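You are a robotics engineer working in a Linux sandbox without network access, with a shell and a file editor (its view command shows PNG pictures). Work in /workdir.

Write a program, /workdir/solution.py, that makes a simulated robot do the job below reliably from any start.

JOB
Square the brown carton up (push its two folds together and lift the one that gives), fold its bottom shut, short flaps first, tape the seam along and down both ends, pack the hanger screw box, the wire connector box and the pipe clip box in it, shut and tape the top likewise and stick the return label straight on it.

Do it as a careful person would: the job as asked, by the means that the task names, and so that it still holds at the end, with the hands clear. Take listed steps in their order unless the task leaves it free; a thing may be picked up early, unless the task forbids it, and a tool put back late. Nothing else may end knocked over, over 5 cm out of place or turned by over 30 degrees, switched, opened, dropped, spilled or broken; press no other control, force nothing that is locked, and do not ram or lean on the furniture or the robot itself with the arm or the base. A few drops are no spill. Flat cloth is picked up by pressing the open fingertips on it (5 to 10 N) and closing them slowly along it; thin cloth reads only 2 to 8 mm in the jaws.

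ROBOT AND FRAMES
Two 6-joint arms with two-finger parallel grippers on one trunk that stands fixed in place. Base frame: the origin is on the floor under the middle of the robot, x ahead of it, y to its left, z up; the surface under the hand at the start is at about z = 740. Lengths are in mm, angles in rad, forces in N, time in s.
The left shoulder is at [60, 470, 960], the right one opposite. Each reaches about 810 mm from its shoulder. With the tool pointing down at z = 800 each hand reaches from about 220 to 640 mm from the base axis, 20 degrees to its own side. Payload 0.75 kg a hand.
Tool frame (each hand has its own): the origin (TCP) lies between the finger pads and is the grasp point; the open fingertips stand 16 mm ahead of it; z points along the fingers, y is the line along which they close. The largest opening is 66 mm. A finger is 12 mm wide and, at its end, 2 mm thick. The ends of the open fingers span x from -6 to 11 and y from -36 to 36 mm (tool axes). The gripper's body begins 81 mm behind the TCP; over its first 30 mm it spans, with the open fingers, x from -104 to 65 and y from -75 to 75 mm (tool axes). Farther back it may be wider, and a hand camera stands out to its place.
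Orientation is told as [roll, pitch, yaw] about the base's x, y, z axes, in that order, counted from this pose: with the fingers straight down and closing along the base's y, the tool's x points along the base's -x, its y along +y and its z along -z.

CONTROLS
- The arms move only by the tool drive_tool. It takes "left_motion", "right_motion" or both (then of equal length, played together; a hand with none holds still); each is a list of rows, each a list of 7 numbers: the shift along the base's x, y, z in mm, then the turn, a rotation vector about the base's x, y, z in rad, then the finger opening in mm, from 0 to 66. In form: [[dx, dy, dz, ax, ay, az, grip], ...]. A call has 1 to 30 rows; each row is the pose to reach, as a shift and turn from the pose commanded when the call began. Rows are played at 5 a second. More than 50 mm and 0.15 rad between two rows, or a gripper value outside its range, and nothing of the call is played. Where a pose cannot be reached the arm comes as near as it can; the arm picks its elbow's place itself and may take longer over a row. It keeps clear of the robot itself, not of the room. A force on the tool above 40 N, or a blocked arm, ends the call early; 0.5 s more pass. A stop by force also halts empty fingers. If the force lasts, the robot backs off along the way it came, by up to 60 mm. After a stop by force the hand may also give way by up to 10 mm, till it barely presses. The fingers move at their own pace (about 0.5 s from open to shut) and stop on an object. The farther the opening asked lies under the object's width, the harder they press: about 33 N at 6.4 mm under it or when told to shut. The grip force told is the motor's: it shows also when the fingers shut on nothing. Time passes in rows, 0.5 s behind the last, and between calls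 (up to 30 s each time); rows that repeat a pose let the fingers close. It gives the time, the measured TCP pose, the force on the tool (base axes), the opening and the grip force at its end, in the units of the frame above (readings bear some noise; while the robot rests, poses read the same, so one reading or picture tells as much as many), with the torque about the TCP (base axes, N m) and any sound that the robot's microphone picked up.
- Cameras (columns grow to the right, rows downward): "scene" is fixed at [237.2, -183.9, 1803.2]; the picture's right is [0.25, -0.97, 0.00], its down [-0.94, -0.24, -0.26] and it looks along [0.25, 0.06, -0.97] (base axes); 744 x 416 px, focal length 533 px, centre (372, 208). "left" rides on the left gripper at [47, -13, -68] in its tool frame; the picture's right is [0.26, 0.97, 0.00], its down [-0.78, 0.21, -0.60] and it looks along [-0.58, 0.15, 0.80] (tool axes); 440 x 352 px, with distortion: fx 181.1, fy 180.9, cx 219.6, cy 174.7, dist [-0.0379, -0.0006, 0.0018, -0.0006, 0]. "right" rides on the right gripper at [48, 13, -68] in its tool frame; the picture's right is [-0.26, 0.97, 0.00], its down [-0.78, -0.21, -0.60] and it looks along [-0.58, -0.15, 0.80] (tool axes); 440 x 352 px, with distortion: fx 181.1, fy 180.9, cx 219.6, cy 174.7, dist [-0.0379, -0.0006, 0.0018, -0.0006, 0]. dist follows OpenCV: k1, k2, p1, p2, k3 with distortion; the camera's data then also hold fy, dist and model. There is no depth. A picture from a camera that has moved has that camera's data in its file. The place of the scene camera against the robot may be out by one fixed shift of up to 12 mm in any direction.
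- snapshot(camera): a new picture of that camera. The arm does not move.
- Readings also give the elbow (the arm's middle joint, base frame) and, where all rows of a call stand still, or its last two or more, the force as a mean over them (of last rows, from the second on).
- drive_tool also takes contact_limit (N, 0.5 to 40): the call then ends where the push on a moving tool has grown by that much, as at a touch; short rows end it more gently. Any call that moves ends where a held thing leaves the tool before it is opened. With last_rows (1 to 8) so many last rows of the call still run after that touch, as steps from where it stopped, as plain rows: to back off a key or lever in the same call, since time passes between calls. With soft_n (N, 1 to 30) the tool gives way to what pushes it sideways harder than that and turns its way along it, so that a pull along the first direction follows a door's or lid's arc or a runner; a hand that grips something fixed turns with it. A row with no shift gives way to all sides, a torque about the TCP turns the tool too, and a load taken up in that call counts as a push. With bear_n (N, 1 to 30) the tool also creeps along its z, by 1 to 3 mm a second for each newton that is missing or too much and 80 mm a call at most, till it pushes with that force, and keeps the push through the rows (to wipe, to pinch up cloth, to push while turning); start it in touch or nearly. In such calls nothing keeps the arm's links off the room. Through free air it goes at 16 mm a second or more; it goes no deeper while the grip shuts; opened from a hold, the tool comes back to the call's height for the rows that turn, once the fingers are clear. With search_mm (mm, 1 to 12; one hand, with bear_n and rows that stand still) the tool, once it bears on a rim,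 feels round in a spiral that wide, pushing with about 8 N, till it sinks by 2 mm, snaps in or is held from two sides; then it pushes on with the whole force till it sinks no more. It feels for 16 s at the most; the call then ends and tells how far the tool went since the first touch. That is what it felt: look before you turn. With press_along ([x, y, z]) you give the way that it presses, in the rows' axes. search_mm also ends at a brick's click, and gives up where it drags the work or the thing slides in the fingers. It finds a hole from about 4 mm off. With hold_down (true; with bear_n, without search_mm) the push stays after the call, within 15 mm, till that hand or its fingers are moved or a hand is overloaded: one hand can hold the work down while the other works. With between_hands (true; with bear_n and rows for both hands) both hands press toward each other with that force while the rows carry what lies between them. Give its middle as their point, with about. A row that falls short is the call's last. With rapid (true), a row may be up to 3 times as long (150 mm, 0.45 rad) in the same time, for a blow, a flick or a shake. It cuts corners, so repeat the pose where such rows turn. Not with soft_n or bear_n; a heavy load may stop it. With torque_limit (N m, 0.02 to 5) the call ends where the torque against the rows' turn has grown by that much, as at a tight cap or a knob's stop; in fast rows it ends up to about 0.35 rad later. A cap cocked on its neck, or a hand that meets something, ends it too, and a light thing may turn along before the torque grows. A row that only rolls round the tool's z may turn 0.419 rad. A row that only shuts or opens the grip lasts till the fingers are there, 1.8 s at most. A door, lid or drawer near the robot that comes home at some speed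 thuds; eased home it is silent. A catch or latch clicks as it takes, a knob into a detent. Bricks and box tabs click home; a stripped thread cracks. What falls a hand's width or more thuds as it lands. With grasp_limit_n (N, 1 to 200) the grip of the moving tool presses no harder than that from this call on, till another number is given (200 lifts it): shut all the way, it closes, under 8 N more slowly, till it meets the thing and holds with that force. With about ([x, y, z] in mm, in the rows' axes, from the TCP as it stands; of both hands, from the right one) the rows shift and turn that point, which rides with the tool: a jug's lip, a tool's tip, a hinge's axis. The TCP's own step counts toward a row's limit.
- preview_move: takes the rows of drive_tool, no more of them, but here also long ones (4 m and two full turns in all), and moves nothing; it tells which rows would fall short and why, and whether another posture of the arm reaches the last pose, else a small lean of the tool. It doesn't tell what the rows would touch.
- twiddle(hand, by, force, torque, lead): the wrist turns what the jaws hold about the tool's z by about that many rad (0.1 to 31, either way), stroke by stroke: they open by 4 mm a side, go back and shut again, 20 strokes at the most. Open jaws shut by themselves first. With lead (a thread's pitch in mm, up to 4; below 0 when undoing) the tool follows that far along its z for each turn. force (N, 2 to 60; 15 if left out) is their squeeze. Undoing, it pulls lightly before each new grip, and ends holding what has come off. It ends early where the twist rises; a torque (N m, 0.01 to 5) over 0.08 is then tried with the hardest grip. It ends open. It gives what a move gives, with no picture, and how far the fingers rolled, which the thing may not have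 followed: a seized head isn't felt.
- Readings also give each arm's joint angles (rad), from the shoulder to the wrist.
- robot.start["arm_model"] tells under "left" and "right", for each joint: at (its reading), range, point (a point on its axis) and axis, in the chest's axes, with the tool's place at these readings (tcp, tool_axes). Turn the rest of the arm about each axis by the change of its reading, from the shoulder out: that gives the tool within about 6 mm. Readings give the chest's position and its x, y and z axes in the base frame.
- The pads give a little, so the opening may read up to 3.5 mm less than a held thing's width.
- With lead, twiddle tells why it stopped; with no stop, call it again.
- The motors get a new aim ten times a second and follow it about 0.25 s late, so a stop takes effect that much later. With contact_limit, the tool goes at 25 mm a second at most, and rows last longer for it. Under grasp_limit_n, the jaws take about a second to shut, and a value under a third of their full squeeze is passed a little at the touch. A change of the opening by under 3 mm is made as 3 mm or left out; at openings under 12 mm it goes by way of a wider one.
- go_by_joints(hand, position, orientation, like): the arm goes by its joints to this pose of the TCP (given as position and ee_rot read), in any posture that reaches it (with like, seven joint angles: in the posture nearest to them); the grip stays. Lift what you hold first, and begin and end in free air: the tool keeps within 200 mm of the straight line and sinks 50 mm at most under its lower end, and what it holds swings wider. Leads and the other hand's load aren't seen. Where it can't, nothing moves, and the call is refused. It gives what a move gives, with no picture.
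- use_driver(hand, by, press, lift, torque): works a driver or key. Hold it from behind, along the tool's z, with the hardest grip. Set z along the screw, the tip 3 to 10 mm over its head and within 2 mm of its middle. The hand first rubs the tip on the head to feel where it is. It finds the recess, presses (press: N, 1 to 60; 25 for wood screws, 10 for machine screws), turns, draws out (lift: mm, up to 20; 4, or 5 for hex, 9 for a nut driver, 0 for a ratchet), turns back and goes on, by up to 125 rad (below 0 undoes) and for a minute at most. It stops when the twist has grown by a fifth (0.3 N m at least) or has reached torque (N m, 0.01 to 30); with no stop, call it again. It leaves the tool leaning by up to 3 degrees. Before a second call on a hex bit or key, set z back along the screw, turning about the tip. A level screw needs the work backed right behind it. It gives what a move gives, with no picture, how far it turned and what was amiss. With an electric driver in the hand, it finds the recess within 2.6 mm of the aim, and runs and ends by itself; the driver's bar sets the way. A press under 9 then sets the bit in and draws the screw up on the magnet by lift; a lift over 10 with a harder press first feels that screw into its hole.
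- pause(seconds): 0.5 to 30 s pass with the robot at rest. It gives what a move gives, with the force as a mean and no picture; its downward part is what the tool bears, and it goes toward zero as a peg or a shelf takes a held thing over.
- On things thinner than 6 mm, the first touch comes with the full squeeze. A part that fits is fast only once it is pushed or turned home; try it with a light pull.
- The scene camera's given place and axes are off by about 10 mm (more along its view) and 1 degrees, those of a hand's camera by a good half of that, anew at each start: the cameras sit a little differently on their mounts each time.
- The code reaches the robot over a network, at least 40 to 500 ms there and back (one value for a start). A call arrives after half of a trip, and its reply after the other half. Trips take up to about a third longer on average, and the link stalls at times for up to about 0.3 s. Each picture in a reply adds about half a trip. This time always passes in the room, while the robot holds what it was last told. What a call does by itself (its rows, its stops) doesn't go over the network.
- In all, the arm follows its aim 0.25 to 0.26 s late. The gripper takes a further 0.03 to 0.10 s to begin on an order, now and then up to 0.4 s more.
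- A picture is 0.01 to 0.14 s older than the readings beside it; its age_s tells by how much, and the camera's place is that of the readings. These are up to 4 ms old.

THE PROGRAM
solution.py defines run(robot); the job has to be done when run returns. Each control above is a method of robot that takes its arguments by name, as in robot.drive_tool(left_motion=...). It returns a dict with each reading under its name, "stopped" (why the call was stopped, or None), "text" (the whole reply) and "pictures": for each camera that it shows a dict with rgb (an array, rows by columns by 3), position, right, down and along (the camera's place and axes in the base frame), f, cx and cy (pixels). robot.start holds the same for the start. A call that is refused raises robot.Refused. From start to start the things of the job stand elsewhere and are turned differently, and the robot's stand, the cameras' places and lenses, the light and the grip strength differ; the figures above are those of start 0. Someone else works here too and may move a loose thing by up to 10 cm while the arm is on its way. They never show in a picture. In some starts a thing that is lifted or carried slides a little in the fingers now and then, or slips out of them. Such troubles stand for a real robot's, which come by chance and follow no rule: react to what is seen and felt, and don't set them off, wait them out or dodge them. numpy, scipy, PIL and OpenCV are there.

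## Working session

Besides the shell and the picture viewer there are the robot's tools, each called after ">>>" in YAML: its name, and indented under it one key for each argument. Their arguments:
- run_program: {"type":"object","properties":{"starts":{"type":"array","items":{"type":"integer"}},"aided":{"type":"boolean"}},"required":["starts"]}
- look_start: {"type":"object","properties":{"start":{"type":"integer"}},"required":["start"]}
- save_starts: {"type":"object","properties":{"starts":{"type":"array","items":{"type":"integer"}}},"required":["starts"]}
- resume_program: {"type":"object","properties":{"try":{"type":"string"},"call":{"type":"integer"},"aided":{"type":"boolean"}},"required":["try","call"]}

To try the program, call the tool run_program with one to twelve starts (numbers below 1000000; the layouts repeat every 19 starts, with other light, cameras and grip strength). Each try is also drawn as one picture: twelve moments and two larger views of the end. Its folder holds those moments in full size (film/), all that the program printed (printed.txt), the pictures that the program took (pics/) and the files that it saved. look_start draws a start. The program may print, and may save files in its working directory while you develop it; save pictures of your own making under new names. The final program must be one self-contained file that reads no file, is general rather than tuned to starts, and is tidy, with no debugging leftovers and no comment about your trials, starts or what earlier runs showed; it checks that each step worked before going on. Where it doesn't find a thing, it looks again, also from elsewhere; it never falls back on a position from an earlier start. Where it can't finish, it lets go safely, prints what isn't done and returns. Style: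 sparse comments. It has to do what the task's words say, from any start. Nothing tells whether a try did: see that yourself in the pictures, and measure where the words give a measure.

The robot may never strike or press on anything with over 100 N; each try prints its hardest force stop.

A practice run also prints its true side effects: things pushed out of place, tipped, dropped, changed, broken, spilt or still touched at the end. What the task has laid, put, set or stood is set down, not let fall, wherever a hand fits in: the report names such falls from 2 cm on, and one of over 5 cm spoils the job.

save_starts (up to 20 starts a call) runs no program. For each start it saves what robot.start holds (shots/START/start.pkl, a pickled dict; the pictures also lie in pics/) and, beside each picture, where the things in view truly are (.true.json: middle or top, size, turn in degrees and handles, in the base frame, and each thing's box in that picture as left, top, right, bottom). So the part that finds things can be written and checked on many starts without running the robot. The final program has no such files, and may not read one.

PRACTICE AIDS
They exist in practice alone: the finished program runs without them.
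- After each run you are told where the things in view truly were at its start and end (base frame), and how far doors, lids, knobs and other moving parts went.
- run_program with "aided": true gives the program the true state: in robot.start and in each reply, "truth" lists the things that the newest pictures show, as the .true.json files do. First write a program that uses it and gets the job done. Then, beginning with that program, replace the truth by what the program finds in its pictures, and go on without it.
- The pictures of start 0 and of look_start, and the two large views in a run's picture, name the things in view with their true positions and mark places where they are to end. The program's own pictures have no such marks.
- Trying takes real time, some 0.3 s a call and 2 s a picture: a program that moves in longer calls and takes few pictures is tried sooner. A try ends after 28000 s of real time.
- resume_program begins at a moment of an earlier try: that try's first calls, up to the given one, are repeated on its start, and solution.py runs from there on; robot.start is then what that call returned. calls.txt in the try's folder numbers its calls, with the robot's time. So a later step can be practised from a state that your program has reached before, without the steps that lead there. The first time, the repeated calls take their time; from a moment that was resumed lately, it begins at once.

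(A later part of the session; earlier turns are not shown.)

```bash
cd /workdir && cat src/d_steps.py | sed -n 1,420p
```

```text
# ---------------------------------------------------------------- the job

LEAN, LEVER = {'left': 11, 'right': 25}, {'left': 199, 'right': 241}
GRIP_DEPTH = 6
PACKING = {'wire connector box': dict(e=-55, slide=0, on=0, tilt=13, ahead=-22),
           'pipe clip box': dict(e=8, slide=34, on=0, tilt=8, ahead=0),
           'hanger screw box': dict(e=-45, slide=0, on=40, tilt=13, ahead=-13)}


class Job(Eyes):
    def __init__(self, robot):
        super().__init__(robot)
        self.load, self.gun_place, self.gun_lost, self.label_taken = {}, None, False, False
        self.tolerated = self.tapings = 0

    def withdraw(self, **ways):
        """Take hands off the work and out of the picture."""
        self.sync(*ways)
        self.go({h: within_reach(h, self.cmd[h][0] + by, self.cmd[h][1]) for h, by in ways.items()}, step=25)
        self.home(*ways)

    def persist(self, step, *args):
        """Every step begins with a look, so after a mishap the hands let go and it is done again."""
        for attempt in range(6):
            try:
                if attempt:
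                    self.release()
                step(*args)
                return True
            except Exception as trouble:
                print(f'Trouble: {trouble}.')
                log('' if isinstance(trouble, Failed) else __import__('traceback').format_exc()[-700:])
        return False

    def give_up(self):
        """Let go of everything; what cannot be put back in its place is set down where it is."""
        if not self.persist(self.release):
            for hand in self.load:
                self.press(hand, 8, tries=8)
                self.grip(hand, 66)
                self.shift(hand, 100 * Z)

    def holds(self, hand):
        return self.jaws[hand] == 0 and self.opening(hand) > 12

    def check_load(self):
        for hand, thing in self.load.items():
            if not self.holds(hand):
                raise Failed(f'the {thing} slipped from the fingers')

    def release(self):
        """Take the hands off the work, and set down what they carry."""
        self.sync(*HANDS)
        self.load = {h: thing for h, thing in self.load.items() if self.holds(h)}
        empty = [h for h in HANDS if h not in self.load]
        for h in empty:
            if self.jaws[h] + 1.5 < self.opening(h):
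                self.grip(h, min(66, self.opening(h) + 25))
        for h in self.load:
            self.lift(h, 130)
        if empty:
            self.withdraw(**{h: max(0, 1010 - self.tip(h)[2]) * Z - 25 * level(self.pose(h)[1][:, 2], 0) for h in empty})
        for h, thing in list(self.load.items()):
            if thing in BOXES:
                self.put_box(h, thing, self.free_spot(thing, lambda box: self.parking(box) + norm(box.c - SHOULDER[h]) * (h == 'right')))
            else:
                self.put_gun_back()
            self.home(h)

    def obstacles(self, *but):
        return [self.feeder, *gun_parts(self.gun)] + [box for name, box in self.boxes.items() if name not in but]

    # ---- boxes

    def box_grasp(self, hand, name, packing=False, box=None):
        """The most upright reachable grasp across a box that keeps clear of the other things, or the one for packing."""
        box, others, best = box or self.boxes[name], self.obstacles(name), None
        tilts, leans, ahead = (0, 10, -10, 20, -20, 30, -30, 38, -38), (0, 6, -6, 12, -12), 0
        if packing:
            tilts, leans, ahead = [PACKING[name]['tilt']], [0], PACKING[name]['ahead']
        if packing or self.carton.c[2] == ON_BOTTOM:
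            k = self.places['top']
            others.append(Thing(k.at(0, 15), k.az, (LENGTH + 8 + packing, WIDTH + 38 + packing, 190)))
        for half, tilt, lean in itertools.product((0, 180), tilts, leans):
            p = level(box.c + ahead * heading(box.az + half), TABLE + box.size[2] - GRIP_DEPTH)
            R = aim(box.az + half, tilt) @ turn(X, lean)
            if reaches(hand, p, R) and reaches(hand, p + 70 * Z, R):
                gap = hand_gap(p, R, others)
                cost = (abs(tilt) + 3 * abs(lean) + 4 * abs(joints(hand, p, R)[5]) + 8 * max(0, 4 - gap)
                        + max(0, stretch(hand, p, R) - 560))
                if (best is None or cost < best[0]) and gap > (0 if packing else -2):
                    best = cost, (p, R)

    def pick_box(self, hand, name, packing=0):
        """Lift a box; gives the height of the tool over its underside, or None if this hand cannot take it."""
        for _ in range(5):
            self.jaws[hand] = 66
            grasp = self.box_grasp(hand, name, packing)
            if grasp is None:
                return None
            p, R = grasp
            self.travel({hand: [within_reach(hand, p + 170 * Z, R, 575), (p - 72 * R[:, 2], R)]})
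            if not self.see_box(hand, name):
                continue
            grasp = self.box_grasp(hand, name, packing)
            if grasp is None or norm(grasp[0] - p) > 25 or norm(rotvec(grasp[1] @ R.T)) > .5:
                self.shift(hand, 100 * Z)
                continue
            p, R = grasp
            self.go({hand: (p + 28 * Z + self.cmd[hand][0] - self.pose(hand)[0], R)}, step=20)
            self.settle({hand: (p + 28 * Z, R)}, 1.5)
            if self.shift(hand, -28 * Z, step=10, contact_limit=18):
                self.settle({hand: (p, R)}, 4, 1)
                self.grip(hand, 0, 20, 5)
                height = self.pose(hand)[0][2] - TABLE
                if self.opening(hand) > BOXES[name][1] - 9 and self.lift(hand, 80) and self.holds(hand):
                    self.load[hand] = name
                    return height
                if self.holds(hand):
                    self.go({hand: (p, R)}, step=10)
                self.grip(hand, 66)
            self.lift(hand, 100)
        raise Failed(f'the {name} could not be picked up')

    def put_box(self, hand, name, place):
        size = BOXES[name]
        R = self.cmd[hand][1]
        turns = [turn(Z, wrap(place.az - self.boxes[name].az + half)) @ R for half in (0, 180)]
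        p = level(place.c, TABLE + size[2] - GRIP_DEPTH)
        R = min(turns, key=lambda R: 9 * (not reaches(hand, p, R)) + abs(joints(hand, p, R)[5]) + max(0, stretch(hand, p, R) - 555) / 10)
        self.travel({hand: [within_reach(hand, level(self.cmd[hand][0], TABLE + 190), self.cmd[hand][1], 562),
                            within_reach(hand, p + 150 * Z, R, 570)]})
        self.go({hand: [within_reach(hand, p + up * Z, R, 590) for up in (90, 20)]}, step=25)
        self.settle({hand: (p + 14 * Z, R)}, 4, 1)
        self.shift(hand, (p[2] - 2 - self.pose(hand)[0][2]) * Z, step=7)
        self.check_load()
        self.grip(hand, 66)
        del self.load[hand]
        self.shift(hand, 60 * Z)
        self.lift(hand, 60)
        self.boxes[name] = Thing(level(place.c, TABLE), place.az, size)

    def free_spot(self, name, cost, awkward=lambda box: 0):
        """The cheapest place for a box with room for the fingers round it."""
        edge, left_edge = self.edges
        spots = [Thing((x, y, TABLE), az, BOXES[name]) for x in np.arange(max(edge, 230) + 40, 640, 15)
                 for y in np.arange(left_edge - 42, -150, -15) for az in (0, 90)]
        best = None
        for score, box in sorted(((cost(box), box) for box in spots), key=lambda pair: pair[0]):
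            if best and score > best[0]:
                break
            rim = box.outline()
            if rim[:, 0].min() > edge + 12 and rim[:, 1].max() < left_edge - 12:
                fingers = np.array([box.at(e, f) for e in (-25, 25) for f in (-48, 48)])
                score += 4 * max(0, 20 - min(t.distance(np.r_[rim, fingers]).min() for t in self.obstacles(name))) ** 2
                if best is None or score < best[0]:
                    score += awkward(box)
                if best is None or score < best[0]:
                    best = score, box
        return best[1]

    def work_gap(self, box):
        points = outlines([box])
        return min(zone_gaps(k.c[None], k.az, STAGES[stage]['free'], points)[0] for stage, k in self.places.items())

    def parking(self, box):
        lane = zone_gaps(self.places['top'].c[None], self.places['top'].az, [(0, 330, -70, 70, 0)], outlines([box]))[0]
        far = max(0, norm(box.c[:2] - SHOULDER['left'][:2]) - 550)
        return max(0, 45 - self.work_gap(box)) ** 2 + .3 * norm(box.c[:2] - (470, 330)) + .2 * box.az + np.clip(20 - lane, 0, 60) + 2 * far

    def footprint(self):
        k = self.carton
        return Thing(k.at(-83), k.az, (408, 274, 9)) if k.c[2] < ON_BOTTOM else Thing(k.c, k.az, (LENGTH + 8, WIDTH + 8, 190))

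    def shove(self, name):
        """Drag a hemmed-in box by its top to where the fingers fit round it."""
        box, others = self.boxes[name], self.obstacles(name) + [self.footprint()]
        least = min(8, min(t.distance(box.outline()).min() for t in others) - 1)
        ways = sorted(itertools.product(range(30, 160, 20), range(0, 360, 15)), key=lambda way: way[0] * (1 + abs(sin(way[1]))))
        for (distance, az), hand in itertools.product(ways, HANDS):
            way = distance * heading(box.az + az)
            places = [Thing(box.c + t * way, box.az, box.size) for t in (.3, .6, .8, 1)]
            rim = np.concatenate([place.outline() for place in places])
            if min(t.distance(rim).min() for t in others) < least or not self.on_table(places[-1].c - (60, -70, 0)):
                continue
            poses = [tip_at(box.at(z=box.size[2]), aim(box.az + side, tilt)) for tilt in (0, 15, 30, -15) for side in (90, -90)]
            poses = [(p, R) for p, R in poses if all(reaches(hand, q, R, 580) and hand_gap(q, R, others) > 3 for q in (p, p + way))]
            if poses and all(self.box_grasp(hand, name, box=place) for place in places[2:]):
                break
        else:
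            raise Failed(f'the {name} is hemmed in')
        p, R = poses[0]
        self.jaws[hand] = 44
        self.travel({hand: (p + 130 * Z, R)})
        self.land(hand, p + 12 * Z, R)
        self.press(hand, 4)
        for _ in range(2):
            self.shift(hand, level(p + way - self.pose(hand)[0], 0), step=12, bear_n=6, press_along=[0, 0, -1])
        self.withdraw(**{hand: 110 * Z})
        self.see_boxes(name)

    def park(self, name):
        """Stand a box where the left hand can pack it from, to the left of all work on the carton."""
        def handover(box):
            return max(norm(box.c[:2] - SHOULDER[h][:2]) for h in HANDS) + .2 * (90 - box.az) + 9 * max(0, gap - carton.distance(box.outline()).min())

        def awkward(box):
            grasp = self.box_grasp('left', name, 50, box)
            return .5 * max(0, stretch('left', *grasp) - 560) ** 2 if grasp else 600

        carton = self.footprint()
        gap = 20 + carton.size[2] / 2.5
        if not any(self.box_grasp(h, name) for h in HANDS):
            self.shove(name)
        if not self.pick_box('left', name):
            self.home('left')
            if not self.pick_box('right', name):
                raise Failed(f'the {name} is out of reach')
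            self.put_box('right', name, self.free_spot(name, handover))
            self.home('right')
            if not self.pick_box('left', name):
                raise Failed(f'the {name} is out of reach')
        self.put_box('left', name, self.free_spot(name, self.parking, awkward))

    def make_room(self):
        """Where the tape gun cramps the flat carton, it is slid aside until it is needed."""
        aside = Thing(self.gun.c - 90 * Y, self.gun.az, GUN)
        now, then = (plan_place(STAGES['square'], [self.feeder, *gun_parts(gun)], self.edges, self.carton)[0] for gun in (self.gun, aside))
        log('room', now, then)
        if now > then + 350 and not self.gun_place:
            self.gun_place = self.gun
            self.slide_gun(aside)
            self.home('right')

    def clear_table(self):
        self.survey()
        self.make_room()
        self.places = {stage: plan_place(STAGES[stage], self.obstacles(*BOXES), self.edges, self.carton)[1] for stage in STAGES}
        for name in sorted(BOXES, key=lambda name: -self.boxes[name].c[1]):
            if self.work_gap(self.boxes[name]) < 30 or not self.box_grasp('left', name, 40):
                self.park(name)
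        self.home('left')

    # ---- squaring

    def on_flat(self, hand, k, e, az=None):
        az = azimuth(k.at(e) - SHOULDER[hand]) if az is None else az
        return tip_at(level(k.at(e, 5), TABLE + 8 + WIDTH * sin(self.wall_angle)), aim(az, 45 if hand == 'left' else 12))

    def drag_flat(self, k, goal, spots):
        """Slide the flat carton with the fingertips at the given spots along it."""
        swing = goal.az - k.az

        def on(h, place, t):
            return self.on_flat(h, place, spots[h], azimuth((k.at(spots[h]) + goal.at(spots[h])) / 2 - SHOULDER[h]) + t * swing)

        self.jaws.update(dict.fromkeys(spots, 66))
        first = {h: on(h, k, -.5) for h in spots}
        self.travel({h: [(p + 130 * Z, R), (p + 15 * Z, R)] for h, (p, R) in first.items()})
        self.expect_lying(k, 25)
        for h in spots:
            self.press(h, 5)
        way, off = level(goal.c - k.c, 0), {h: self.pose(h)[0] - first[h][0] for h in spots}
        bend = Thing(k.c + (X * way[0] if way[0] < 0 else Y * way[1]), k.az + swing / 2)
        ways = {h: [(p + off[h], R) for p, R in (on(h, bend, 0), on(h, goal, .5))] for h in spots}
        self.go(ways, step=20, swing=.06, bear_n=10, press_along=[0, 0, -1])
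        self.go({h: (self.cmd[h][0] + level(ways[h][-1][0] - self.pose(h)[0], 0), self.cmd[h][1]) for h in spots},
                step=15, bear_n=8, press_along=[0, 0, -1])
        self.carton = Thing(level(goal.c, k.c[2]), goal.az)
        log('DRAG', list(spots), I(goal.c), goal.az)
        self.withdraw(**dict.fromkeys(spots, 120 * Z))

    def better_place(self, k, gain):
        """Where the flat carton is easier to open by that much, and the spots to drag it by; it takes two hands to turn it."""
        scene, both = (STAGES['square'], self.obstacles(), self.edges, k), {'left': 95, 'right': -175}
        cost, goal = plan_place(*scene, turns=[k.az])
        plans = [(place_costs(*scene, level(k.c, 0)[None], k.az)[0], None), (1.2 * cost + gain, (goal, {'right': -10}))]
        cost, goal = plan_place(*scene)
        if all(reaches(h, *self.on_flat(h, place, e), 585) for h, e in both.items() for place in (k, goal)):
            plans.append((1.3 * cost + 2 * gain, (goal, both)))
        log('flat', [round(c) for c, _ in plans])
        return min(plans, key=lambda plan: plan[0])[1]

    def expect_lying(self, k, tolerance):
        if norm(self.see_lying(False).c - k.c) > tolerance:
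            raise Failed('the carton was moved')

    def lift_fold(self, k, angle):
        """Push the folds together and lift the right one until the walls stand upright."""
        flat = angle < 20
        self.jaws.update(left=0, right=66)
        hinge = level(k.at(-LENGTH / 2 + 15 * (not flat)), TABLE + 4)
        stops = [tip_at(level(k.at(LENGTH / 2 + 19), TABLE), aim(k.az + 180, 45, roll)) for roll in (-90, 90)]
        goals = {'left': max(stops, key=lambda pose: min(25, hand_gap(*pose, self.obstacles() + [PLATFORM]))),
                 'right': tip_at(level(k.at(-LENGTH / 2 - WIDTH - 22), TABLE), aim(k.az, 42)) if flat
                 else self.on_wall(hinge - 15 * k.e, angle, WIDTH + 15)}
        self.travel({h: [(p + 150 * Z, R), (p + 30 * Z, R)] for h, (p, R) in goals.items()})
        self.settle({h: (p + 15 * Z, R) for h, (p, R) in goals.items()}, 4)
        self.expect_lying(k, 12)
        self.press('left', 6)
        if flat:
            self.press('right', 3)
            start = self.pose('right')
            self.shift('right', 60 * k.e + 5 * Z, step=6, bear_n=1, press_along=[0, 0, -1])
            self.press('right', 10, k.e, tries=7)
            for _ in range(3):
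                self.shift('right', 20 * Z, step=10, bear_n=10, press_along=list(k.e))
            tip = self.tip('right')
            angle = np.degrees(np.arcsin(np.clip((tip[2] - TABLE - 4) / (WIDTH + 6), 0, 1)))
            hinge = level(tip + (WIDTH + 6) * cos(angle) * k.e, TABLE + 4)
        else:
            start = self.pose('right')
            self.press('right', 5, cos(angle) * k.e - sin(angle) * Z)
        for a in np.linspace(angle, 92, 6)[1:]:
            radius = norm(k.local(self.tip('right'))[::2] - k.local(hinge)[::2])
            if not 135 < radius < 192:
                self.go({'right': start}, step=12)
                raise Failed('the fold did not give')
            self.go({'right': self.on_wall(hinge, a, np.clip(radius, 155, 180))}, step=12, bear_n=7,
                    press_along=list(cos(a) * k.e - sin(a) * Z))
        self.press('right', 14, tries=1, hold_down=True)

    def on_wall(self, hinge, angle, radius):
        k = self.carton
        return tip_at(hinge + radius * (sin(angle) * Z - cos(angle) * k.e), aim(k.az, np.interp(angle, (20, 90), (42, 20))))

    def overbend(self):
        """Lean the walls past upright by their top, as the creases spring back."""
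        k, start = self.carton, self.tip('right')

        def top(a):
            return start + (WIDTH + 5) * ((sin(a) - 1) * Z - cos(a) * k.e)

        self.wall_angle = 90
        self.withdraw(left=80 * k.e + 110 * Z)
        self.sync('right')
        last = 90
        for a, force in (102, 18), (114, 14), (125, 10), (134, 9), (118, 3), (102, 1):
            if self.tip('right')[2] < TABLE + (WIDTH + 5) * sin(max(a, last)) - 25 and a > last:
                break
            way = (top(a) - top(last)) * (1 if a > last else (.5, .5, 1))
            self.shift('right', way + level(top(last) - self.tip('right'), 0) * (.6 * (a > last)), step=10, bear_n=force, press_along=[0, 0, -1])
            log('    ', a, k.local(self.tip('right')), k.local(top(a)))
            if a == 134:
                self.press('right', 12, tries=1)
                self.wait(1)
            last = a
        self.withdraw(right=100 * Z - 25 * k.e)

    def square(self):
        for attempt in range(7):
            k = self.see_lying()
            if self.wall_angle > 74:
                return
            move = attempt < 5 and self.better_place(k, 80 * (1 + attempt) if self.wall_angle < 20 else 2000)
            if move:
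                self.drag_flat(k, *move)
            else:
                self.lift_fold(k, self.wall_angle)
                self.overbend()
        raise Failed('the carton would not square up')

    # ---- carrying

    def carry(self, hold, goal, roll, place):
        """Take the carton between the fingertips at hold, roll it about its length and stand it at place."""
        top = max(hold.c[2], goal.c[2]) + 95
        middle = level((hold.c + goal.c) / 2 - 15 * X, top)
        over = [(level(hold.c, top), hold.az, 0)]
        over += [(middle, (hold.az + goal.az) / 2, t) for t in np.linspace(0, 1, 2 + int(roll // 45))]
        down = [(level(goal.c, top), goal.az, 1), (goal.c + 32 * Z, goal.az, 1), (goal.c + 18 * Z, goal.az, 1)]

        def grasp(h, base, c, az, t, gap=0):
            tilt = np.interp(c[2] if roll else hold.c[2], (811, 823, 845), (72, 76, 90))
            R = aim(az + 90 + 90 * SIDE[h], tilt, base - SIDE[h] * roll * t)
            return tip_at(c + SIDE[h] * (LENGTH / 2 + CARD + gap) * heading(az), R)

        def strain(h, base):
            poses = [grasp(h, base, *s) for s in [(hold.c, hold.az, 0)] + over * (roll > 0) + [(goal.c, goal.az, 1)]]
            q = np.array([joints(h, *pose)[5] for pose in poses])
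            poses += [grasp(h, base, k.c, k.az, t, 45) for t, k in enumerate((hold, goal))]
            gap = min(hand_gap(*pose, self.obstacles() + [TOP]) for pose in poses)
            return abs(q).max() + abs(np.diff(q)).max() + .1 * max(0, 35 - gap)

        def span():
            return norm(self.tip('left') - self.tip('right'))

        def squeeze(ways, force=10, **options):
            done = self.go(ways, bear_n=force, between_hands=True, **options)
            if span() < LENGTH - 25:
                raise Failed('the carton slipped from the hands')
            return done

        def follow(stations, step):
            for _ in range(3):
                ways = {h: [grasp(h, base[h], *station) for station in stations] for h in HANDS}
                if squeeze(ways, step=step):
                    return
                stations = stations[np.argmin([row_count(self.cmd['left'], pose, 5, .03) for pose in ways['left']]):]

        # Until it is taped the carton shears between two points, so open fingers lie along its walls; they also steer it best.
        loose = roll < 180
        bases = [b for b in range(0, 360, 15) if not loose or abs(sin(b - roll)) < .55] if roll else [0]
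        base = {h: min(bases, key=lambda b: strain(h, b)) for h in HANDS}
        log('base', base)
        self.jaws.update(left=60 * loose, right=60 * loose)
        first = {h: grasp(h, base[h], hold.c - 5 * Z * (not loose), hold.az, 0, 24 + 6 * loose) for h in HANDS}
        self.travel({h: [grasp(h, base[h], hold.c + 150 * Z, hold.az, 0, 60), grasp(h, base[h], hold.c + 30 * Z, hold.az, 0, 35)]
                     for h in HANDS})
        self.go(first, step=15)
        self.settle(first, 5)
        self.go({h: (self.cmd[h][0] - SIDE[h] * 20 * hold.e, self.cmd[h][1]) for h in HANDS}, step=6)
        for _ in range(4):
            before = span()
            squeeze(dict(self.cmd), rest=7)
            if before - span() < 2:
                break
        log('span', span(), [hold.local(self.tip(h)) for h in HANDS])
        for h in HANDS:
```

```bash
cd /workdir && cat src/d_steps.py | sed -n 420,760p
```

```text
        for h in HANDS:
            self.cmd[h] = grasp(h, base[h], hold.c, hold.az, 0)[0], self.cmd[h][1]
        if roll:
            follow([(hold.c + 25 * Z, hold.az, 0)], 5)
            follow(over, 18)
            self.flaps = dict.fromkeys(FLAPS, 0)
        self.carton = place
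        follow(down if roll else [(goal.c + 8 * Z, goal.az, 1)], 18 if roll else 12)
        along = -np.mean([goal.local(self.tip(h))[0] for h in HANDS])
        drop = np.mean([self.tip(h)[2] for h in HANDS]) - goal.c[2] + 6
        squeeze({h: [(self.cmd[h][0] + along * goal.e - t * drop * Z, self.cmd[h][1]) for t in (.3, 1)] for h in HANDS}, 8, step=6)
        for _ in range(2):
            k = self.see_standing()
            if norm(k.c - place.c) < 10 and abs(k.az - place.az) < 4:
                break
            squeeze({h: (self.cmd[h][0] + place.at(SIDE[h] * LENGTH / 2) - k.at(SIDE[h] * LENGTH / 2), self.cmd[h][1])
                     for h in HANDS}, 8, step=5)
        squeeze(dict(self.cmd), 3, rest=3)
        # The lag of each arm is let out first, or the hand that leaves last would push the carton on.
        rest = {h: (level(self.pose(h)[0], self.cmd[h][0][2]), self.cmd[h][1]) for h in HANDS}
        self.go({h: [(p, R), (p + SIDE[h] * 50 * goal.e, R)] for h, (p, R) in rest.items()}, step=10)
        self.withdraw(**{h: SIDE[h] * 20 * goal.e + 160 * Z for h in HANDS})

    def place_for(self, height):
        place = plan_place(STAGES['bottom' if height == ON_FLAPS else 'top'], self.obstacles(), self.edges, self.carton)[1]
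        return Thing(level(place.c, height), place.az)

    def stand_up(self):
        if self.carton.c[2] != ON_FLAPS:
            self.square()
            k, place = self.carton, self.place_for(ON_FLAPS)
            self.carry(Thing(k.at(-103 / np.tan(np.radians(self.wall_angle)), 0, 103), k.az), Thing(place.at(0, 18), place.az), 90, place)
        self.see_standing()

    def turn_over(self):
        if self.carton.c[2] != ON_BOTTOM:
            k, place = self.see_standing(), self.place_for(ON_BOTTOM)
            self.carry(Thing(k.at(z=-18), k.az), Thing(place.at(z=18), place.az), 180, place)
        self.see_standing()

    def slide(self, place):
        k, up = self.carton, 30 * (self.carton.c[2] == ON_BOTTOM)
        place = Thing(level(place.c, k.c[2]), place.az)
        self.carry(Thing(k.at(z=up), k.az), Thing(place.at(z=up), place.az), 0, place)
        log('SLIDE from', I(k.c), round(k.az), 'to', I(place.c), place.az)
        return self.see_standing()

    def line_up(self, *free):
        """Look at the standing carton and slide it back if it has left its place."""
        def excess(k):
            scene = STAGES['bottom' if k.c[2] == ON_FLAPS else 'top'], self.obstacles(), self.edges, k
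            return place_costs(*scene, level(k.c, 0)[None], k.az)[0] - plan_place(*scene)[0] + (k.az - place.az) ** 2

        k = self.see_standing(*free)
        place = self.place_for(k.c[2])
        log('excess', excess(k), I(place.c), place.az)
        if excess(k) > self.tolerated + 250:
            k = self.slide(place)
            self.tolerated = min(excess(k), 300)
        return k

    # ---- flaps

    def fold_short(self):
        """Fold both short flaps far in, as they spring back; one that lands on the boxes stays under the right hand."""
        k, angles = self.carton, dict(self.flaps)
        packed = k.c[2] == ON_BOTTOM
        self.jaws.update(left=56, right=26 if packed else 56)

        def at(h, a):
            a = max(a, angles[h] - 25)
            if packed and h == 'right':
                return tip_at(flap_point(k, h, 56, min(a, 96), 42, 4), aim(k.az, 48))
            R = aim(k.az + 90 + 90 * SIDE[h], np.interp(a, (85, 160), (27, -3)), 180)
            return tip_at(flap_point(k, h, np.interp(a, (60, 135), (62, 48)), a, 8 * packed, 4), R)

        first = {h: at(h, -90) for h in HANDS}
        self.travel({h: (level(p + SIDE[h] * 45 * k.e, k.c[2] + 165), R) for h, (p, R) in first.items()})
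        self.go(first)
        self.settle(first, 3)
        stations = [a for a in (-8, 0, 8, 16, 26, 38, 52, 68, 84, 102, 120, 138, 155, 168) if a > min(angles[h] for h in HANDS) - 20]
        self.track({h: [at(h, a) for a in stations] for h in HANDS}, step=6)
        if packed:
            self.sync('right')
            self.press('right', 18, hold_down=True)
        self.wait(1)
        done = HANDS[:1] if packed else HANDS
        self.go({h: [at(h, 130), at(h, 95), at(h, 70)] for h in done}, step=14)
        self.withdraw(**{h: 70 * Z + SIDE[h] * 50 * k.e for h in done})
        self.flaps.update(left=95, right=95)
        self.see_standing(*done)
        if packed and self.tip('right')[2] > k.c[2] + 70:
            self.flaps['right'] = 55
        if min(self.flaps[h] for h in HANDS) < 82:
            raise Failed('a short flap stands up')

    def pinch_flap(self, flap):
        """Anchor the carton by a standing flap."""
        self.jaws['right'] = 66
        p, R = tip_at(flap_point(self.carton, flap, 62, self.flaps[flap], 10, 0), aim(self.carton.az, 28))
        self.travel({'right': (p + 70 * Z, R)})
        self.land('right', p, R)
        self.grip('right', 0)
        if p[0] > self.edges[0]:
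            self.press('right', 8, tries=1, hold_down=True)

    def swing_flap(self, flap, along=68):
        """Push a long flap round its crease with the left fingertips and hold it down."""
        k, start = self.carton, self.flaps[flap]
        inward = k.f if flap == 'front' else -k.f
        R = aim(k.az + (180 if flap == 'front' else 192), 45)
        hinge = flap_point(k, flap, 0, 0, along, 0)

        def at(a):
            return hinge + np.interp(a, (10, 45, 90), (68, 61, 52)) * (sin(a) * inward + cos(a) * Z)

        self.jaws['left'] = 0
        p = tip_at(at(start - 25) if start > 0 else hinge + (FLAP * sin(start) - 29) * inward + 62 * cos(start) * Z, R)[0]
        self.travel({'left': within_reach('left', level(p, hinge[2] + 135), R)})
        self.land('left', p, R)
        for a in [a for a in (-15, 0, 14, 28, 42, 56, 70) if a > start - 10]:
            lead = (self.cmd['left'][0] - self.pose('left')[0]) @ inward
            if lead > 48:
                raise Failed(f'the {flap} flap is stuck')
            slack = max(0, lead - np.interp(a, (42, 70), (45, 12)))
            self.shift('left', at(a) - self.tip('left') - slack * inward, step=6)
            log('    ', a, (self.tip('left') - hinge) @ np.stack([inward, Z], 1), lead)
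        self.shift('left', at(86) + (68 - along) * k.e - self.tip('left'), step=8)
        self.press('left', 13, hold_down=True)
        log('    flap down', self.tip('left')[2] - hinge[2])
        if not -15 < self.tip('left')[2] - hinge[2] < 22:
            raise Failed(f'the {flap} flap would not go down')
        self.flaps[flap] = 90

    def hold_flap(self, flap):
        """The stiffer right arm holds the carton by a folded long flap."""
        k = self.carton
        self.jaws['right'] = 36
        p, R = tip_at(k.at(8, 46 if flap == 'back' else -46, 56), aim(k.az, 26, 0 if flap == 'back' else 180))
        self.travel({'right': within_reach('right', p + (115 if flap == 'back' else 80) * Z, R)})
        self.land('right', p + 12 * Z, R)
        self.press('right', 14, hold_down=True)

    def straddle(self, side):
        """Spread the left fingers over the seam, which frees the right hand; too low, a finger would catch in it."""
        k, low = self.carton, self.tip('left')[2]
        self.sync('left')
        for rise in 16, 7, 7, 7, 7:
            if self.tip('left')[2] < low + 7:
                self.shift('left', rise * Z)
        self.jaws['left'] = 66
        self.shift('left', level(k.at(68, 8 * side) - self.tip('left'), 0), step=15, rest=3)
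        for _ in range(3):
            across = k.local(self.tip('left'))[1]
            if abs(across) > 5:
                self.shift('left', -across * k.f, step=10)
        log('    straddle', self.tip('left')[2] - low)
        self.press('left', 10, hold_down=True)
        self.withdraw(right=100 * Z - 60 * k.e)
        if abs(self.see_standing('front', 'back').local(self.tip('left'))[1]) > 24:
            raise Failed('the fingers are beside the seam')

    def shut(self):
        """Fold all flaps, the short ones first; the left hand ends across the seam."""
        k = self.carton
        packed = k.c[2] == ON_BOTTOM
        first, last = ('front', 'back') if packed else ('back', 'front')
        if self.flaps[first] < 40:
            if packed or min(self.flaps[h] for h in HANDS) < 88:
                self.fold_short()
                self.mark('long')
            if not packed:
                self.pinch_flap(last)
            self.swing_flap(first, -15 if packed else 68)
            self.sync('right')
            self.grip('right', 26 if packed else 66)
            self.shift('right', 65 * Z, step=20)
            self.see_standing()
            self.hold_flap(first)
            self.sync('left')
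            self.shift('left', 130 * Z + 20 * k.e)
        else:
            self.hold_flap(first)
        self.swing_flap(last)
        self.straddle(-1 if packed else 1)
        if min(self.flaps.values()) < 76:
            raise Failed('a long flap stands up')

    def seal(self):
        """Shut the upper flaps and tape them, or do what is missing of that."""
        if self.carton.c[2] == ON_BOTTOM and self.flaps['front'] < 40:
            self.flaps['right'] = min(self.flaps['right'], 55)
        self.line_up(*(FLAPS[2:] if min(self.flaps[h] for h in HANDS) > 82 else HANDS))
        bare = HANDS
        if min(self.flaps.values()) < 76:
            self.shut()
        else:
            bare = self.bare_halves()
            if 'right' in bare:
                self.hold_carton('left')
        if bare:
            self.mark('tape')
            self.tape(bare)
            self.mark('check')
            self.tapings += 1
            if self.bare_halves():
                if self.tapings < 4:
                    raise Failed('some of the seam is bare')
                print('Some of the seam may still be bare.')
        self.tapings = 0

    # ---- packing

    def spread_flap(self):
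        """Bend the far flap outward, so that it lets the hand in."""
        k = self.line_up('back')
        if self.flaps['back'] < -12:
            return
        self.jaws['left'] = 0
        self.pinch_flap('front')

        def at(a):
            return tip_at(flap_point(k, 'back', 54, a, 55, -5), aim(k.az + 180 + np.interp(a, (-60, 0), (22, 5)), 35))

        p, R = at(25)
        self.travel({'left': [(p + 80 * Z + 60 * k.e, R), (p + 60 * Z, R)]})
        self.land('left', p, R)
        self.track({'left': [at(a) for a in (5, -12, -28, -42, -52, -60)]}, step=7)
        self.wait(1)
        self.go({'left': [at(-35), (at(-35)[0] + 110 * Z + 60 * k.e, at(-35)[1])]}, step=20)
        self.sync('right')
        self.grip('right', 66)
        self.shift('right', 80 * Z, step=20)
        self.home()
        self.flaps['back'] = -18
        self.see_standing('back')
        if self.flaps['back'] > -8:
            raise Failed('the far flap sprang back')

    def pack_box(self, name):
        plan = PACKING[name]
        self.places['top'] = self.line_up()
        height = self.pick_box('left', name, 10)
        if not height and Thing(self.carton.c, self.carton.az, (LENGTH, WIDTH, WALL)).distance(self.boxes[name].c) == 0:
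            print(f'The {name} has slipped into the carton.')
            del self.boxes[name]
            return self.home('left')
        if not height:
            self.park(name)
            height = self.pick_box('left', name, 10)
        if not height:
            raise Failed(f'the {name} is awkward to take')
        self.lift('left', ON_BOTTOM + 230 - self.cmd['left'][0][2])
        self.check_load()
        k = self.see_standing()
        R = aim(k.az + 180, plan['tilt'])
        floor = TABLE + 2 * CARD + plan['on'] + height

        def at(e, f, z):
            return within_reach('left', level(k.at(e - plan['ahead'], f), z), R)

        e, top = plan['e'] + plan['slide'], ON_BOTTOM + 200
        self.travel({'left': [at(e / 2 + 110, 18, top + 30), at(e / 2, 18, top)]})
        stations = [(e / 2, 18, top - 100), (e / 2, 11, floor + 65), (e, 4, floor + 50), (e, 4, floor + 12)]
        for station in stations + [(plan['e'], 4, floor + 10)] * (plan['slide'] > 0):
            self.shift('left', at(*station)[0] - self.pose('left')[0], step=20)
            self.check_load()
            log('   at', k.local(self.pose('left')[0]), k.local(at(*station)[0]))
        self.shift('left', (floor - 3 - self.pose('left')[0][2]) * Z, step=7)
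        self.check_load()
        log('   set down', self.pose('left')[0][2] - floor)
        if self.pose('left')[0][2] > floor + 18:
            raise Failed(f'the {name} does not go down')
        self.grip('left', 66)
        del self.load['left']
        self.go({'left': [at(e / 2, 10, floor + 75), at(e / 2, 18, top)]}, step=22)
        del self.boxes[name]
        self.home('left')

    # ---- taping

    def hover_over_gun(self):
        """Bring the open fingers over the handle, which the hand's camera finds from close by."""
        for _ in range(3):
            gun = self.gun
            self.jaws['right'] = 56
            self.travel({'right': (gun.at(-100, 17, 160), aim(gun.az, 0))})
            self.gun = find_gun(self.view('right')) or self.see_gun()
            if norm(self.gun.c - gun.c) < 25 and abs(self.gun.az - gun.az) < 15:
                return self.gun
        raise Failed('the tape gun keeps moving')

    def grip_gun(self, along):
        self.land('right', self.gun.at(along, 17, 42), aim(self.gun.az, 0))
        self.grip('right', 0)
        if not self.holds('right'):
            raise Failed('the fingers missed the tape gun')

    def take_gun(self):
        """Lift the gun by its handle and let it swing down under the fingertips."""
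        left = self.gun
        gun = self.hover_over_gun()
        if not self.gun_place or (norm(gun.c - left.c) > 30 and not self.gun_lost):
            self.gun_place = gun
        self.grip_gun(-100)
        self.load['right'], self.gun_lost = 'tape gun', True
        p, R = gun.at(-100, 17, 42), aim(gun.az, 0)
        self.go({'right': [(p + a * gun.e + b * Z, R) for a, b in ((20, 100), (70, 200), (50, 320))]}, step=20)
        self.check_load()
        self.go({'right': within_reach('right', level(p + 30 * gun.e, TABLE + 360), aim(gun.az, LEAN['right'] + 3))})
        self.let_hang('right', LEVER['right'] - ROLLER_AT[0])

    def let_hang(self, hand, along, *cameras):
        """Ease the grip, so that the gun hangs about plumb, and see how it does."""
        self.check_load()
        self.grip(hand, 0, 10, 8)
        self.grip(hand, 0, 200, 5)
        self.check_load()
        down = self.pose(hand)[1].T @ -Z
        self.held = vec(np.degrees(np.arctan2(down[0], down[2])), along, 0, 0)
        self.see_held_gun(hand, hand, 'scene', *cameras)

    def gun_pose(self, hand, place, slope):
        """Tool pose for a place (along, across, up) of the roller; along and the handle point to the hand's side."""
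        k = self.carton
        lean = np.degrees(np.arctan2(self.nose[0], self.nose[2] - TIP))
        if hand == 'left' and slope > 25:
            lean = min(lean, 18)
        R = turn(k.f, SIDE[hand] * (slope - 90)) @ aim(k.az - 90, lean)
        return within_reach(hand, k.at(SIDE[hand] * place[0], *place[1:]) - R @ self.nose, R)

    def roller(self, hand):
        p, R = self.pose(hand)
        return self.carton.local(p + R @ self.nose) * (SIDE[hand], 1, 1)

    def lay_strip(self, hand):
        """From the middle of the seam to the hand's own end and down that wall."""
        off = np.zeros(3)

        def roll(*stations, step=8):
            self.sounds.clear()
```

```bash
cd /workdir && cat src/d_steps.py | sed -n 760,1030p; cat src/e_run.py
```

```text
            self.sounds.clear()
            self.go({hand: [self.gun_pose(hand, off + (along, 0, up), slope) for along, up, slope in stations]}, step=step)
            self.gst((stations[-1], self.sounds), hand)
            self.check_load()
            return 'rip' in ' '.join(self.sounds)

        def hover(along, up, slope):
            for _ in range(3):
                self.see_held_gun(hand, 'scene')
                miss = (along, 0, up) - self.roller(hand)
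                if abs(miss[1]) < 5 and norm(miss) < 10:
                    break
                off[:] = (self.carton.local(self.cmd[hand][0] + self.cmd[hand][1] @ self.nose) * (SIDE[hand], 1, 1)
                          - self.roller(hand))
                roll((along, up, slope), step=14)
            log('off', off, self.nose)

        roll((120, 160, 45), (-12, 150, 18), step=28)
        hover(-12, 100, 18)
        up = next((up for up in range(60, 5, -10) if roll((-12, up, 18))), None)
        if up is None:
            raise Failed('the tape does not take')
        up, deepest = up - 21, up - 33
        roll((-12, up, 18))
        for along, slope in (20, 18), (52, 18), (84, 16), (114, 14):
            if not roll((along, up, slope), step=10):
                up = max(deepest, up - 6)
            off[1] -= .5 * self.roller(hand)[1]
        roll((152, up, 9), step=5)
        # Off the edge the roller drops, and against the wall it swerves away from the robot.
        off[1] -= self.roller(hand)[1] + 7
        up += 36 - self.roller(hand)[2]
        roll((141, up, 4))
        took = False
        for along in range(135, 100, -6):
            heard = roll((along, up, 4))
            if took or (along < 125 and self.roller(hand)[0] - along > 10):
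                break
            took = heard
        for height in 48, 32, 16, 2:
            off[1] -= .6 * self.roller(hand)[1]
            up += np.clip(height - self.roller(hand)[2], -25, 25)
            roll((along - 1, up, 4), step=6)
        roll((along - 6, up + 10, 30), (along - 12, up + 25, 60), step=14)
        roll((190, 70, 65), (245, 140, 70), step=20)

    def pass_gun(self, giver, taker):
        """Hand the hanging gun over above the carton."""
        tips = {h: vec(270, -110, self.carton.c[2] + 105 + LEVER[h]) for h in HANDS}
        R = {'left': aim(-90, 80), 'right': aim(90, LEAN['right'] + 3)}
        back = R[taker][:, 2] * -1
        self.jaws[taker] = 66
        self.travel({giver: tip_at(tips[giver] + 30 * Z, R[giver]),
                     taker: tip_at(tips[taker] + 60 * back + SIDE[taker] * 130 * Y, R[taker])})
        self.settle({giver: tip_at(tips[giver], R[giver])}, 5)
        self.let_hang(giver, self.held[1], *{'right'} - {giver})
        for _ in range(3):
            origin, axes = hanging_gun(giver, self.pose(giver), *self.held)
            goal = origin + (ROLLER_AT[0] - LEVER[taker]) * axes[:, 0] - (6 if taker == 'left' else 3) * back
            self.shift(taker, goal + 50 * back - self.tip(taker), step=20)
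            self.settle({taker: tip_at(goal + 45 * back, R[taker])}, 2.5)
            self.shift(taker, goal - self.tip(taker), step=10)
            self.settle({taker: tip_at(goal, R[taker])}, 3)
            self.grip(taker, 0)
            self.gpose(taker)
            if 18 < self.opening(taker) < 27:
                break
            self.grip(taker, 66)
            self.shift(taker, 60 * back, step=20)
            self.see_held_gun(giver, 'right', 'scene')
        else:
            raise Failed('the tape gun could not be handed over')
        self.grip(giver, 66)
        self.load, self.held[1] = {taker: 'tape gun'}, LEVER[taker] - ROLLER_AT[0]
        self.shift(giver, -50 * R[giver][:, 2] + SIDE[giver] * 90 * Y, step=20)
        self.gpose(taker)
        self.check_load()

    def hold_carton(self, hand):
        k = self.carton
        self.jaws[hand] = 66
        p, R = tip_at(k.at(SIDE[hand] * 85, 0, 56), aim(k.az + 90 + 90 * SIDE[hand], 45))
        self.travel({hand: (p + 80 * Z + SIDE[hand] * 30 * k.e, R)})
        self.land(hand, p + 14 * Z, R)
        self.press(hand, 12, hold_down=True)

    def let_go(self, hand):
        self.sync(hand)
        self.shift(hand, 90 * Z + SIDE[hand] * 90 * self.carton.e)

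    def put_gun_back(self):
        """Set the gun's head down, lower its handle toward the robot and push it straight."""
        if 'left' in self.load:
            self.pass_gun('left', 'right')
            self.home('left')
        self.mark('back')
        gun = self.gun = self.gun_place
        self.let_hang('right', self.held[1])
        radius = ROLLER_AT[0] + self.held[1] + 4
        head = gun.at(145, 17, 29)

        def at(slope, lean):
            return within_reach('right', *tip_at(head + radius * (sin(slope) * Z - cos(slope) * gun.e), aim(gun.az, lean)))

        p, R = at(66, 55)
        self.travel({'right': [(level(p, self.cmd['right'][0][2]), aim(gun.az, 28)), (p + 90 * Z, R)]})
        self.go({'right': (p + 15 * Z, R)}, step=10)
        self.grip('right', 0, 15, 4)
        self.go({'right': [at(52, 35), at(38, 15), at(24, 0), at(10, 0)]}, step=14)
        self.shift('right', at(0, 0)[0] - 3 * Z - self.pose('right')[0], step=6)
        self.grip('right', 56)
        self.load = {}
        self.shift('right', 120 * Z)
        self.slide_gun(gun)
        self.gun_lost = False

    def slide_gun(self, place):
        for again in True, True, False:
            gun = self.hover_over_gun()
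            log('   gun off by', gun.c - place.c, gun.az - place.az)
            if not again or (norm(gun.c - place.c) < 22 and abs(gun.az - place.az) < 12):
                break
            self.grip_gun(-55)
            self.go({'right': (place.at(-55, 17, 55), aim(place.az, 0))}, step=10, swing=.06)
            self.settle({'right': (place.at(-55, 17, 44), aim(place.az, 0))}, 4)
            self.grip('right', 56)
            self.shift('right', 120 * Z)

    def tape(self, bare):
        """Each hand tapes its half of the seam while the other holds the carton; the left one does so already."""
        self.take_gun()
        self.gpose('right')
        if 'right' in bare:
            self.see_standing()
            self.go({'right': self.gun_pose('right', (330, 0, 60), 75)})
            self.mark('strip1')
            self.lay_strip('right')
            self.mark('pass1')
            self.let_go('left')
        if 'left' in bare:
            self.pass_gun('right', 'left')
            self.travel({'left': tip_at(vec(320, 220, self.carton.c[2] + 105 + LEVER['left']), aim(0, LEAN['left'])), 'right': HOME['right']})
            self.let_hang('left', self.held[1])
            self.gpose('left')
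            self.mark('strip2')
            self.see_standing('front', 'back')
            if min(self.flaps.values()) < 70:
                raise Failed('the tape does not hold the flaps')
            self.hold_carton('right')
            self.lay_strip('left')
            self.mark('pass2')
            self.let_go('right')
        else:
            self.home('left')
        self.put_gun_back()
        self.home()

    # ---- the label

    def take_label(self, hand, skew, roll):
        self.jaws[hand] = 30
        p, R = label_grip(self.label, skew, roll, 40)
        self.travel({hand: [(p + 140 * Z, R), (p + 12 * Z, R)]})
        self.settle({hand: (p, R)}, 2, 3)
        label = find_label(self.view('scene'), self.on_table)
        if not label or norm(label.c - self.label.c) > 12:
            raise Failed('the label was moved')
        p, R = label_grip(label, skew, roll)
        self.shift(hand, p - self.pose(hand)[0], step=8)
        self.settle({hand: (p, R)}, 2.5, 1)
        self.grip(hand, 0)
        p, R = self.cmd[hand]
        self.go({hand: [(p - 30 * label.e + 20 * Z, R), (p - 40 * label.e + 125 * Z, R)]}, step=12)
        return turn(Z, -label.az) @ R

    def lay_label(self, hand, grasp):
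        """Lower the label's free end on the carton, where the other hand pins it, and slip the fingers out."""
        k, s, other = self.carton, SIDE[hand], HANDS[hand == 'left']
        az, off = k.az + 90 + 90 * s, np.zeros(3)
        R = turn(Z, az) @ grasp

        def tips(e, up):
            return within_reach(hand, *tip_at(k.at(s * e, LABEL_PLACE, TOP_FACE + up) - off, R))

        self.travel({hand: tips(25, 100)})
        seen = self.see_standing()
        if norm(seen.c - k.c) > 10 or abs(seen.az - k.az) > 3:
            k, az, R = seen, az + seen.az - k.az, turn(Z, seen.az - k.az) @ R
            self.go({hand: tips(25, 100)})
        self.carton = k
        for _ in range(3):
            self.settle({hand: tips(25, 78)}, 2.5)
            self.lab('hover')
            held = fit_held_label(self.view('scene'), self.tip(hand), az)
            if held is None:
                raise Failed('the label is not in the fingers')
            off = held[1] * heading(az - 90)
            if abs(held[2]) < 2.5:
                break
            R = turn(Z, -held[2]) @ R
            self.go({hand: (self.cmd[hand][0] + tips(25, 78)[0] - self.pose(hand)[0], turn(Z, -held[2]) @ self.cmd[hand][1])})
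        for e, up in (26, 45), (34, 25), (40, 10):
            self.shift(hand, tips(e, up)[0] - self.pose(hand)[0], step=8)
            self.lab(up)
        self.jaws[other] = 40
        p, Q = tip_at(k.at(-s * 5, LABEL_PLACE, TOP_FACE), aim(k.az + 90 - 90 * s, 35))
        self.travel({other: (p + 90 * Z - s * 40 * k.e, Q)})
        self.land(other, p + 14 * Z, Q)
        self.press(other, 8, hold_down=True)
        self.lab('pressed')
        self.grip(hand, 14)
        self.shift(hand, -45 * R[:, 2], step=6)
        self.lab('drawn')
        self.shift(hand, 100 * Z + s * 50 * k.e)
        self.sync(other)
        self.shift(other, 90 * Z)
        self.home()

    def dab_label(self, label):
        """Press the label on all over; wiping would drag the carton along."""
        k = self.carton
        hand = 'right' if k.c[1] < 80 else 'left'
        self.jaws[hand] = 50
        R = aim(k.az + 90 + 90 * SIDE[hand], 30)
        spots = [tip_at(k.at(*label.at(SIDE[hand] * e)), R)[0] for e in (44, 22, 0, -22, -44)]
        self.travel({hand: (spots[0] + 70 * Z, R)})
        self.land(hand, spots[0] + 20 * Z, R)
        for p in spots:
            self.shift(hand, level(p - self.pose(hand)[0], 0), step=12)
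            self.press(hand, 7, tries=3)
            self.lab('dab')
            self.sync(hand)
            self.shift(hand, 28 * Z, step=14)
        self.withdraw(**{hand: 80 * Z})

    def stick_label(self):
        k = self.see_standing()
        if not (self.label_taken and find_stuck_label(self.view('scene'), k)):
            self.see_label()
            self.home()
            _, hand, skew, roll, place = plan_label(self.label, self.obstacles(), self.edges, k)
            log(hand, skew, roll, place.c, place.az)
            if norm(level(place.c - k.c, 0)) > 15:
                self.slide(place)
            self.mark('take')
            grasp = self.take_label(hand, skew, roll)
            self.label_taken = True
            self.mark('lay')
            self.see_standing()
            self.lay_label(hand, grasp)
        k = self.see_standing()
        label = find_stuck_label(self.view('scene'), k)
        if not label:
            raise Failed('the label is not on the carton')
        self.dab_label(label)
        label = find_stuck_label(self.view('scene'), self.see_standing())
        if not label:
            raise Failed('the label came off')
        log('label at', label.c, label.az)
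        self.lab('end')
        if abs(label.az) > 8:
            print(f'The label is {abs(label.az):.0f} degrees askew.')

    def steps(self):
        return [('clear the table', self.clear_table), ('square the carton up', self.stand_up), ('shut and tape its bottom', self.seal),
                ('turn it over', self.turn_over), ('open its top', self.spread_flap),
                *[(f'pack the {name}', self.pack_box, name) for name in PACKING],
                ('shut and tape its top', self.seal), ('stick the label on', self.stick_label)]
def run(robot):
    job = Job(robot)
    steps = job.steps()
    for i, (_, *step) in enumerate(steps):
        if not job.persist(*step):
            job.give_up()
            print('Not done: ' + '; '.join(words for words, *_ in steps[i:]) + '.')
            return
    print('The carton is packed, taped and labelled.')
```

>>> resume_program:
  try: "109_start8"
  call: 103
  aided: true

```text
start 8: the program ran to its end; ended at 1386 s after 666 calls; force stops 2, the hardest at 40 N; side effects: none; picture: runs/112_start8/film.png
truly, at the start (base frame, mm): brown carton middle [449.0, -309.0, 742.0], turned -79.0 degrees; hanger screw box middle [378.0, 168.0, 760.0], turned -101.0 degrees; brown carton inside top [405.0, -318.0, 828.0], turned -79.0 degrees; wire connector box middle [445.0, 16.0, 760.0], turned -90.0 degrees; pipe clip box middle [391.0, -130.0, 758.0], turned -4.0 degrees; return label middle [531.0, -9.0, 815.0], turned -96.0 degrees; brown carton front bottom flap middle [357.0, -327.0, 742.0], turned to 0.0 degrees (shut 90.0, open 0.0); brown carton left bottom flap middle [353.0, -292.0, 749.0], turned to 0.0 degrees (shut 90.0, open 0.0); brown carton left wall middle [442.0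, -274.0, 749.0], turned to 2.0 degrees (shut 90.0, open 0.0); brown carton back bottom flap middle [390.0, -494.0, 752.0], turned to 0.0 degrees (shut 90.0, open 0.0); brown carton back wall middle [482.0, -475.0, 752.0], turned to 178.0 degrees (shut 90.0, open 0.0); brown carton left top flap middle [530.0, -256.0, 749.0], turned to 0.0 degrees (shut 90.0, open 0.0); brown carton front top flap middle [541.0, -290.0, 742.0], turned to 0.0 degrees (shut 90.0, open 0.0); brown carton back top flap middle [574.0, -457.0, 752.0], turned to 0.0 degrees (shut 90.0, open 0.0); label feeder middle [557.0, -11.0, 777.0], turned -96.0 degrees; red tape gun middle [527.0, -723.0, 769.0], turned 23.0 degrees
truly, at the end (base frame, mm): brown carton middle [283.0, -89.0, 869.0], turned -84.0 degrees; hanger screw box middle [506.0, 312.0, 760.0], turned -1.0 degrees; brown carton inside top [367.0, -81.0, 918.0], turned -84.0 degrees; wire connector box middle [492.0, 219.0, 760.0], turned -90.0 degrees; pipe clip box middle [388.0, 310.0, 758.0], turned 179.0 degrees; return label middle [531.0, -9.0, 815.0], turned -96.0 degrees; brown carton right wall middle [382.0, -205.0, 873.0], turned to 87.8 degrees (shut 90.0, open 0.0); brown carton right bottom flap middle [377.0, -162.0, 918.0], turned to 92.2 degrees (shut 90.0, open 0.0); brown carton right top flap middle [385.0, -193.0, 784.0], turned to 14.0 degrees (shut 90.0, open 0.0); brown carton front bottom flap middle [323.0, -85.0, 925.0], turned to 86.5 degrees (shut 90.0, open 0.0); brown carton back bottom flap middle [411.0, -83.0, 928.0], turned to 87.1 degrees (shut 90.0, open 0.0)
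truly, parts that move: brown carton front bottom flap turns from 90 (shut) to 0 (open) degrees: 0 at the start, 0 to 90.4 on the way, 86.5 at the end; brown carton left bottom flap turns from 90 (shut) to 0 (open) degrees: 0 at the start, 0 to 162.6 on the way, 92.4 at the end; brown carton left wall turns from 90 (shut) to 0 (open) degrees: 2 at the start, 2 to 135 on the way, 87.8 at the end; brown carton back bottom flap turns from 90 (shut) to 0 (open) degrees: 0 at the start, -1.7 to 90.4 on the way, 87.1 at the end; brown carton back wall turns from 90 (shut) to 0 (open) degrees: 178 at the start, 45 to 178 on the way, 92.2 at the end; brown carton left top flap turns from 90 (shut) to 0 (open) degrees: 0 at the start, -2.5 to 3.9 on the way, -0.5 at the end; brown carton front top flap turns from 90 (shut) to 0 (open) degrees: 0 at the start, 0 to 0.9 on the way, 0.7 at the end; brown carton back top flap turns from 90 (shut) to 0 (open) degrees: 0 at the start, 0 to 8.3 on the way, 0.8 at the end
```

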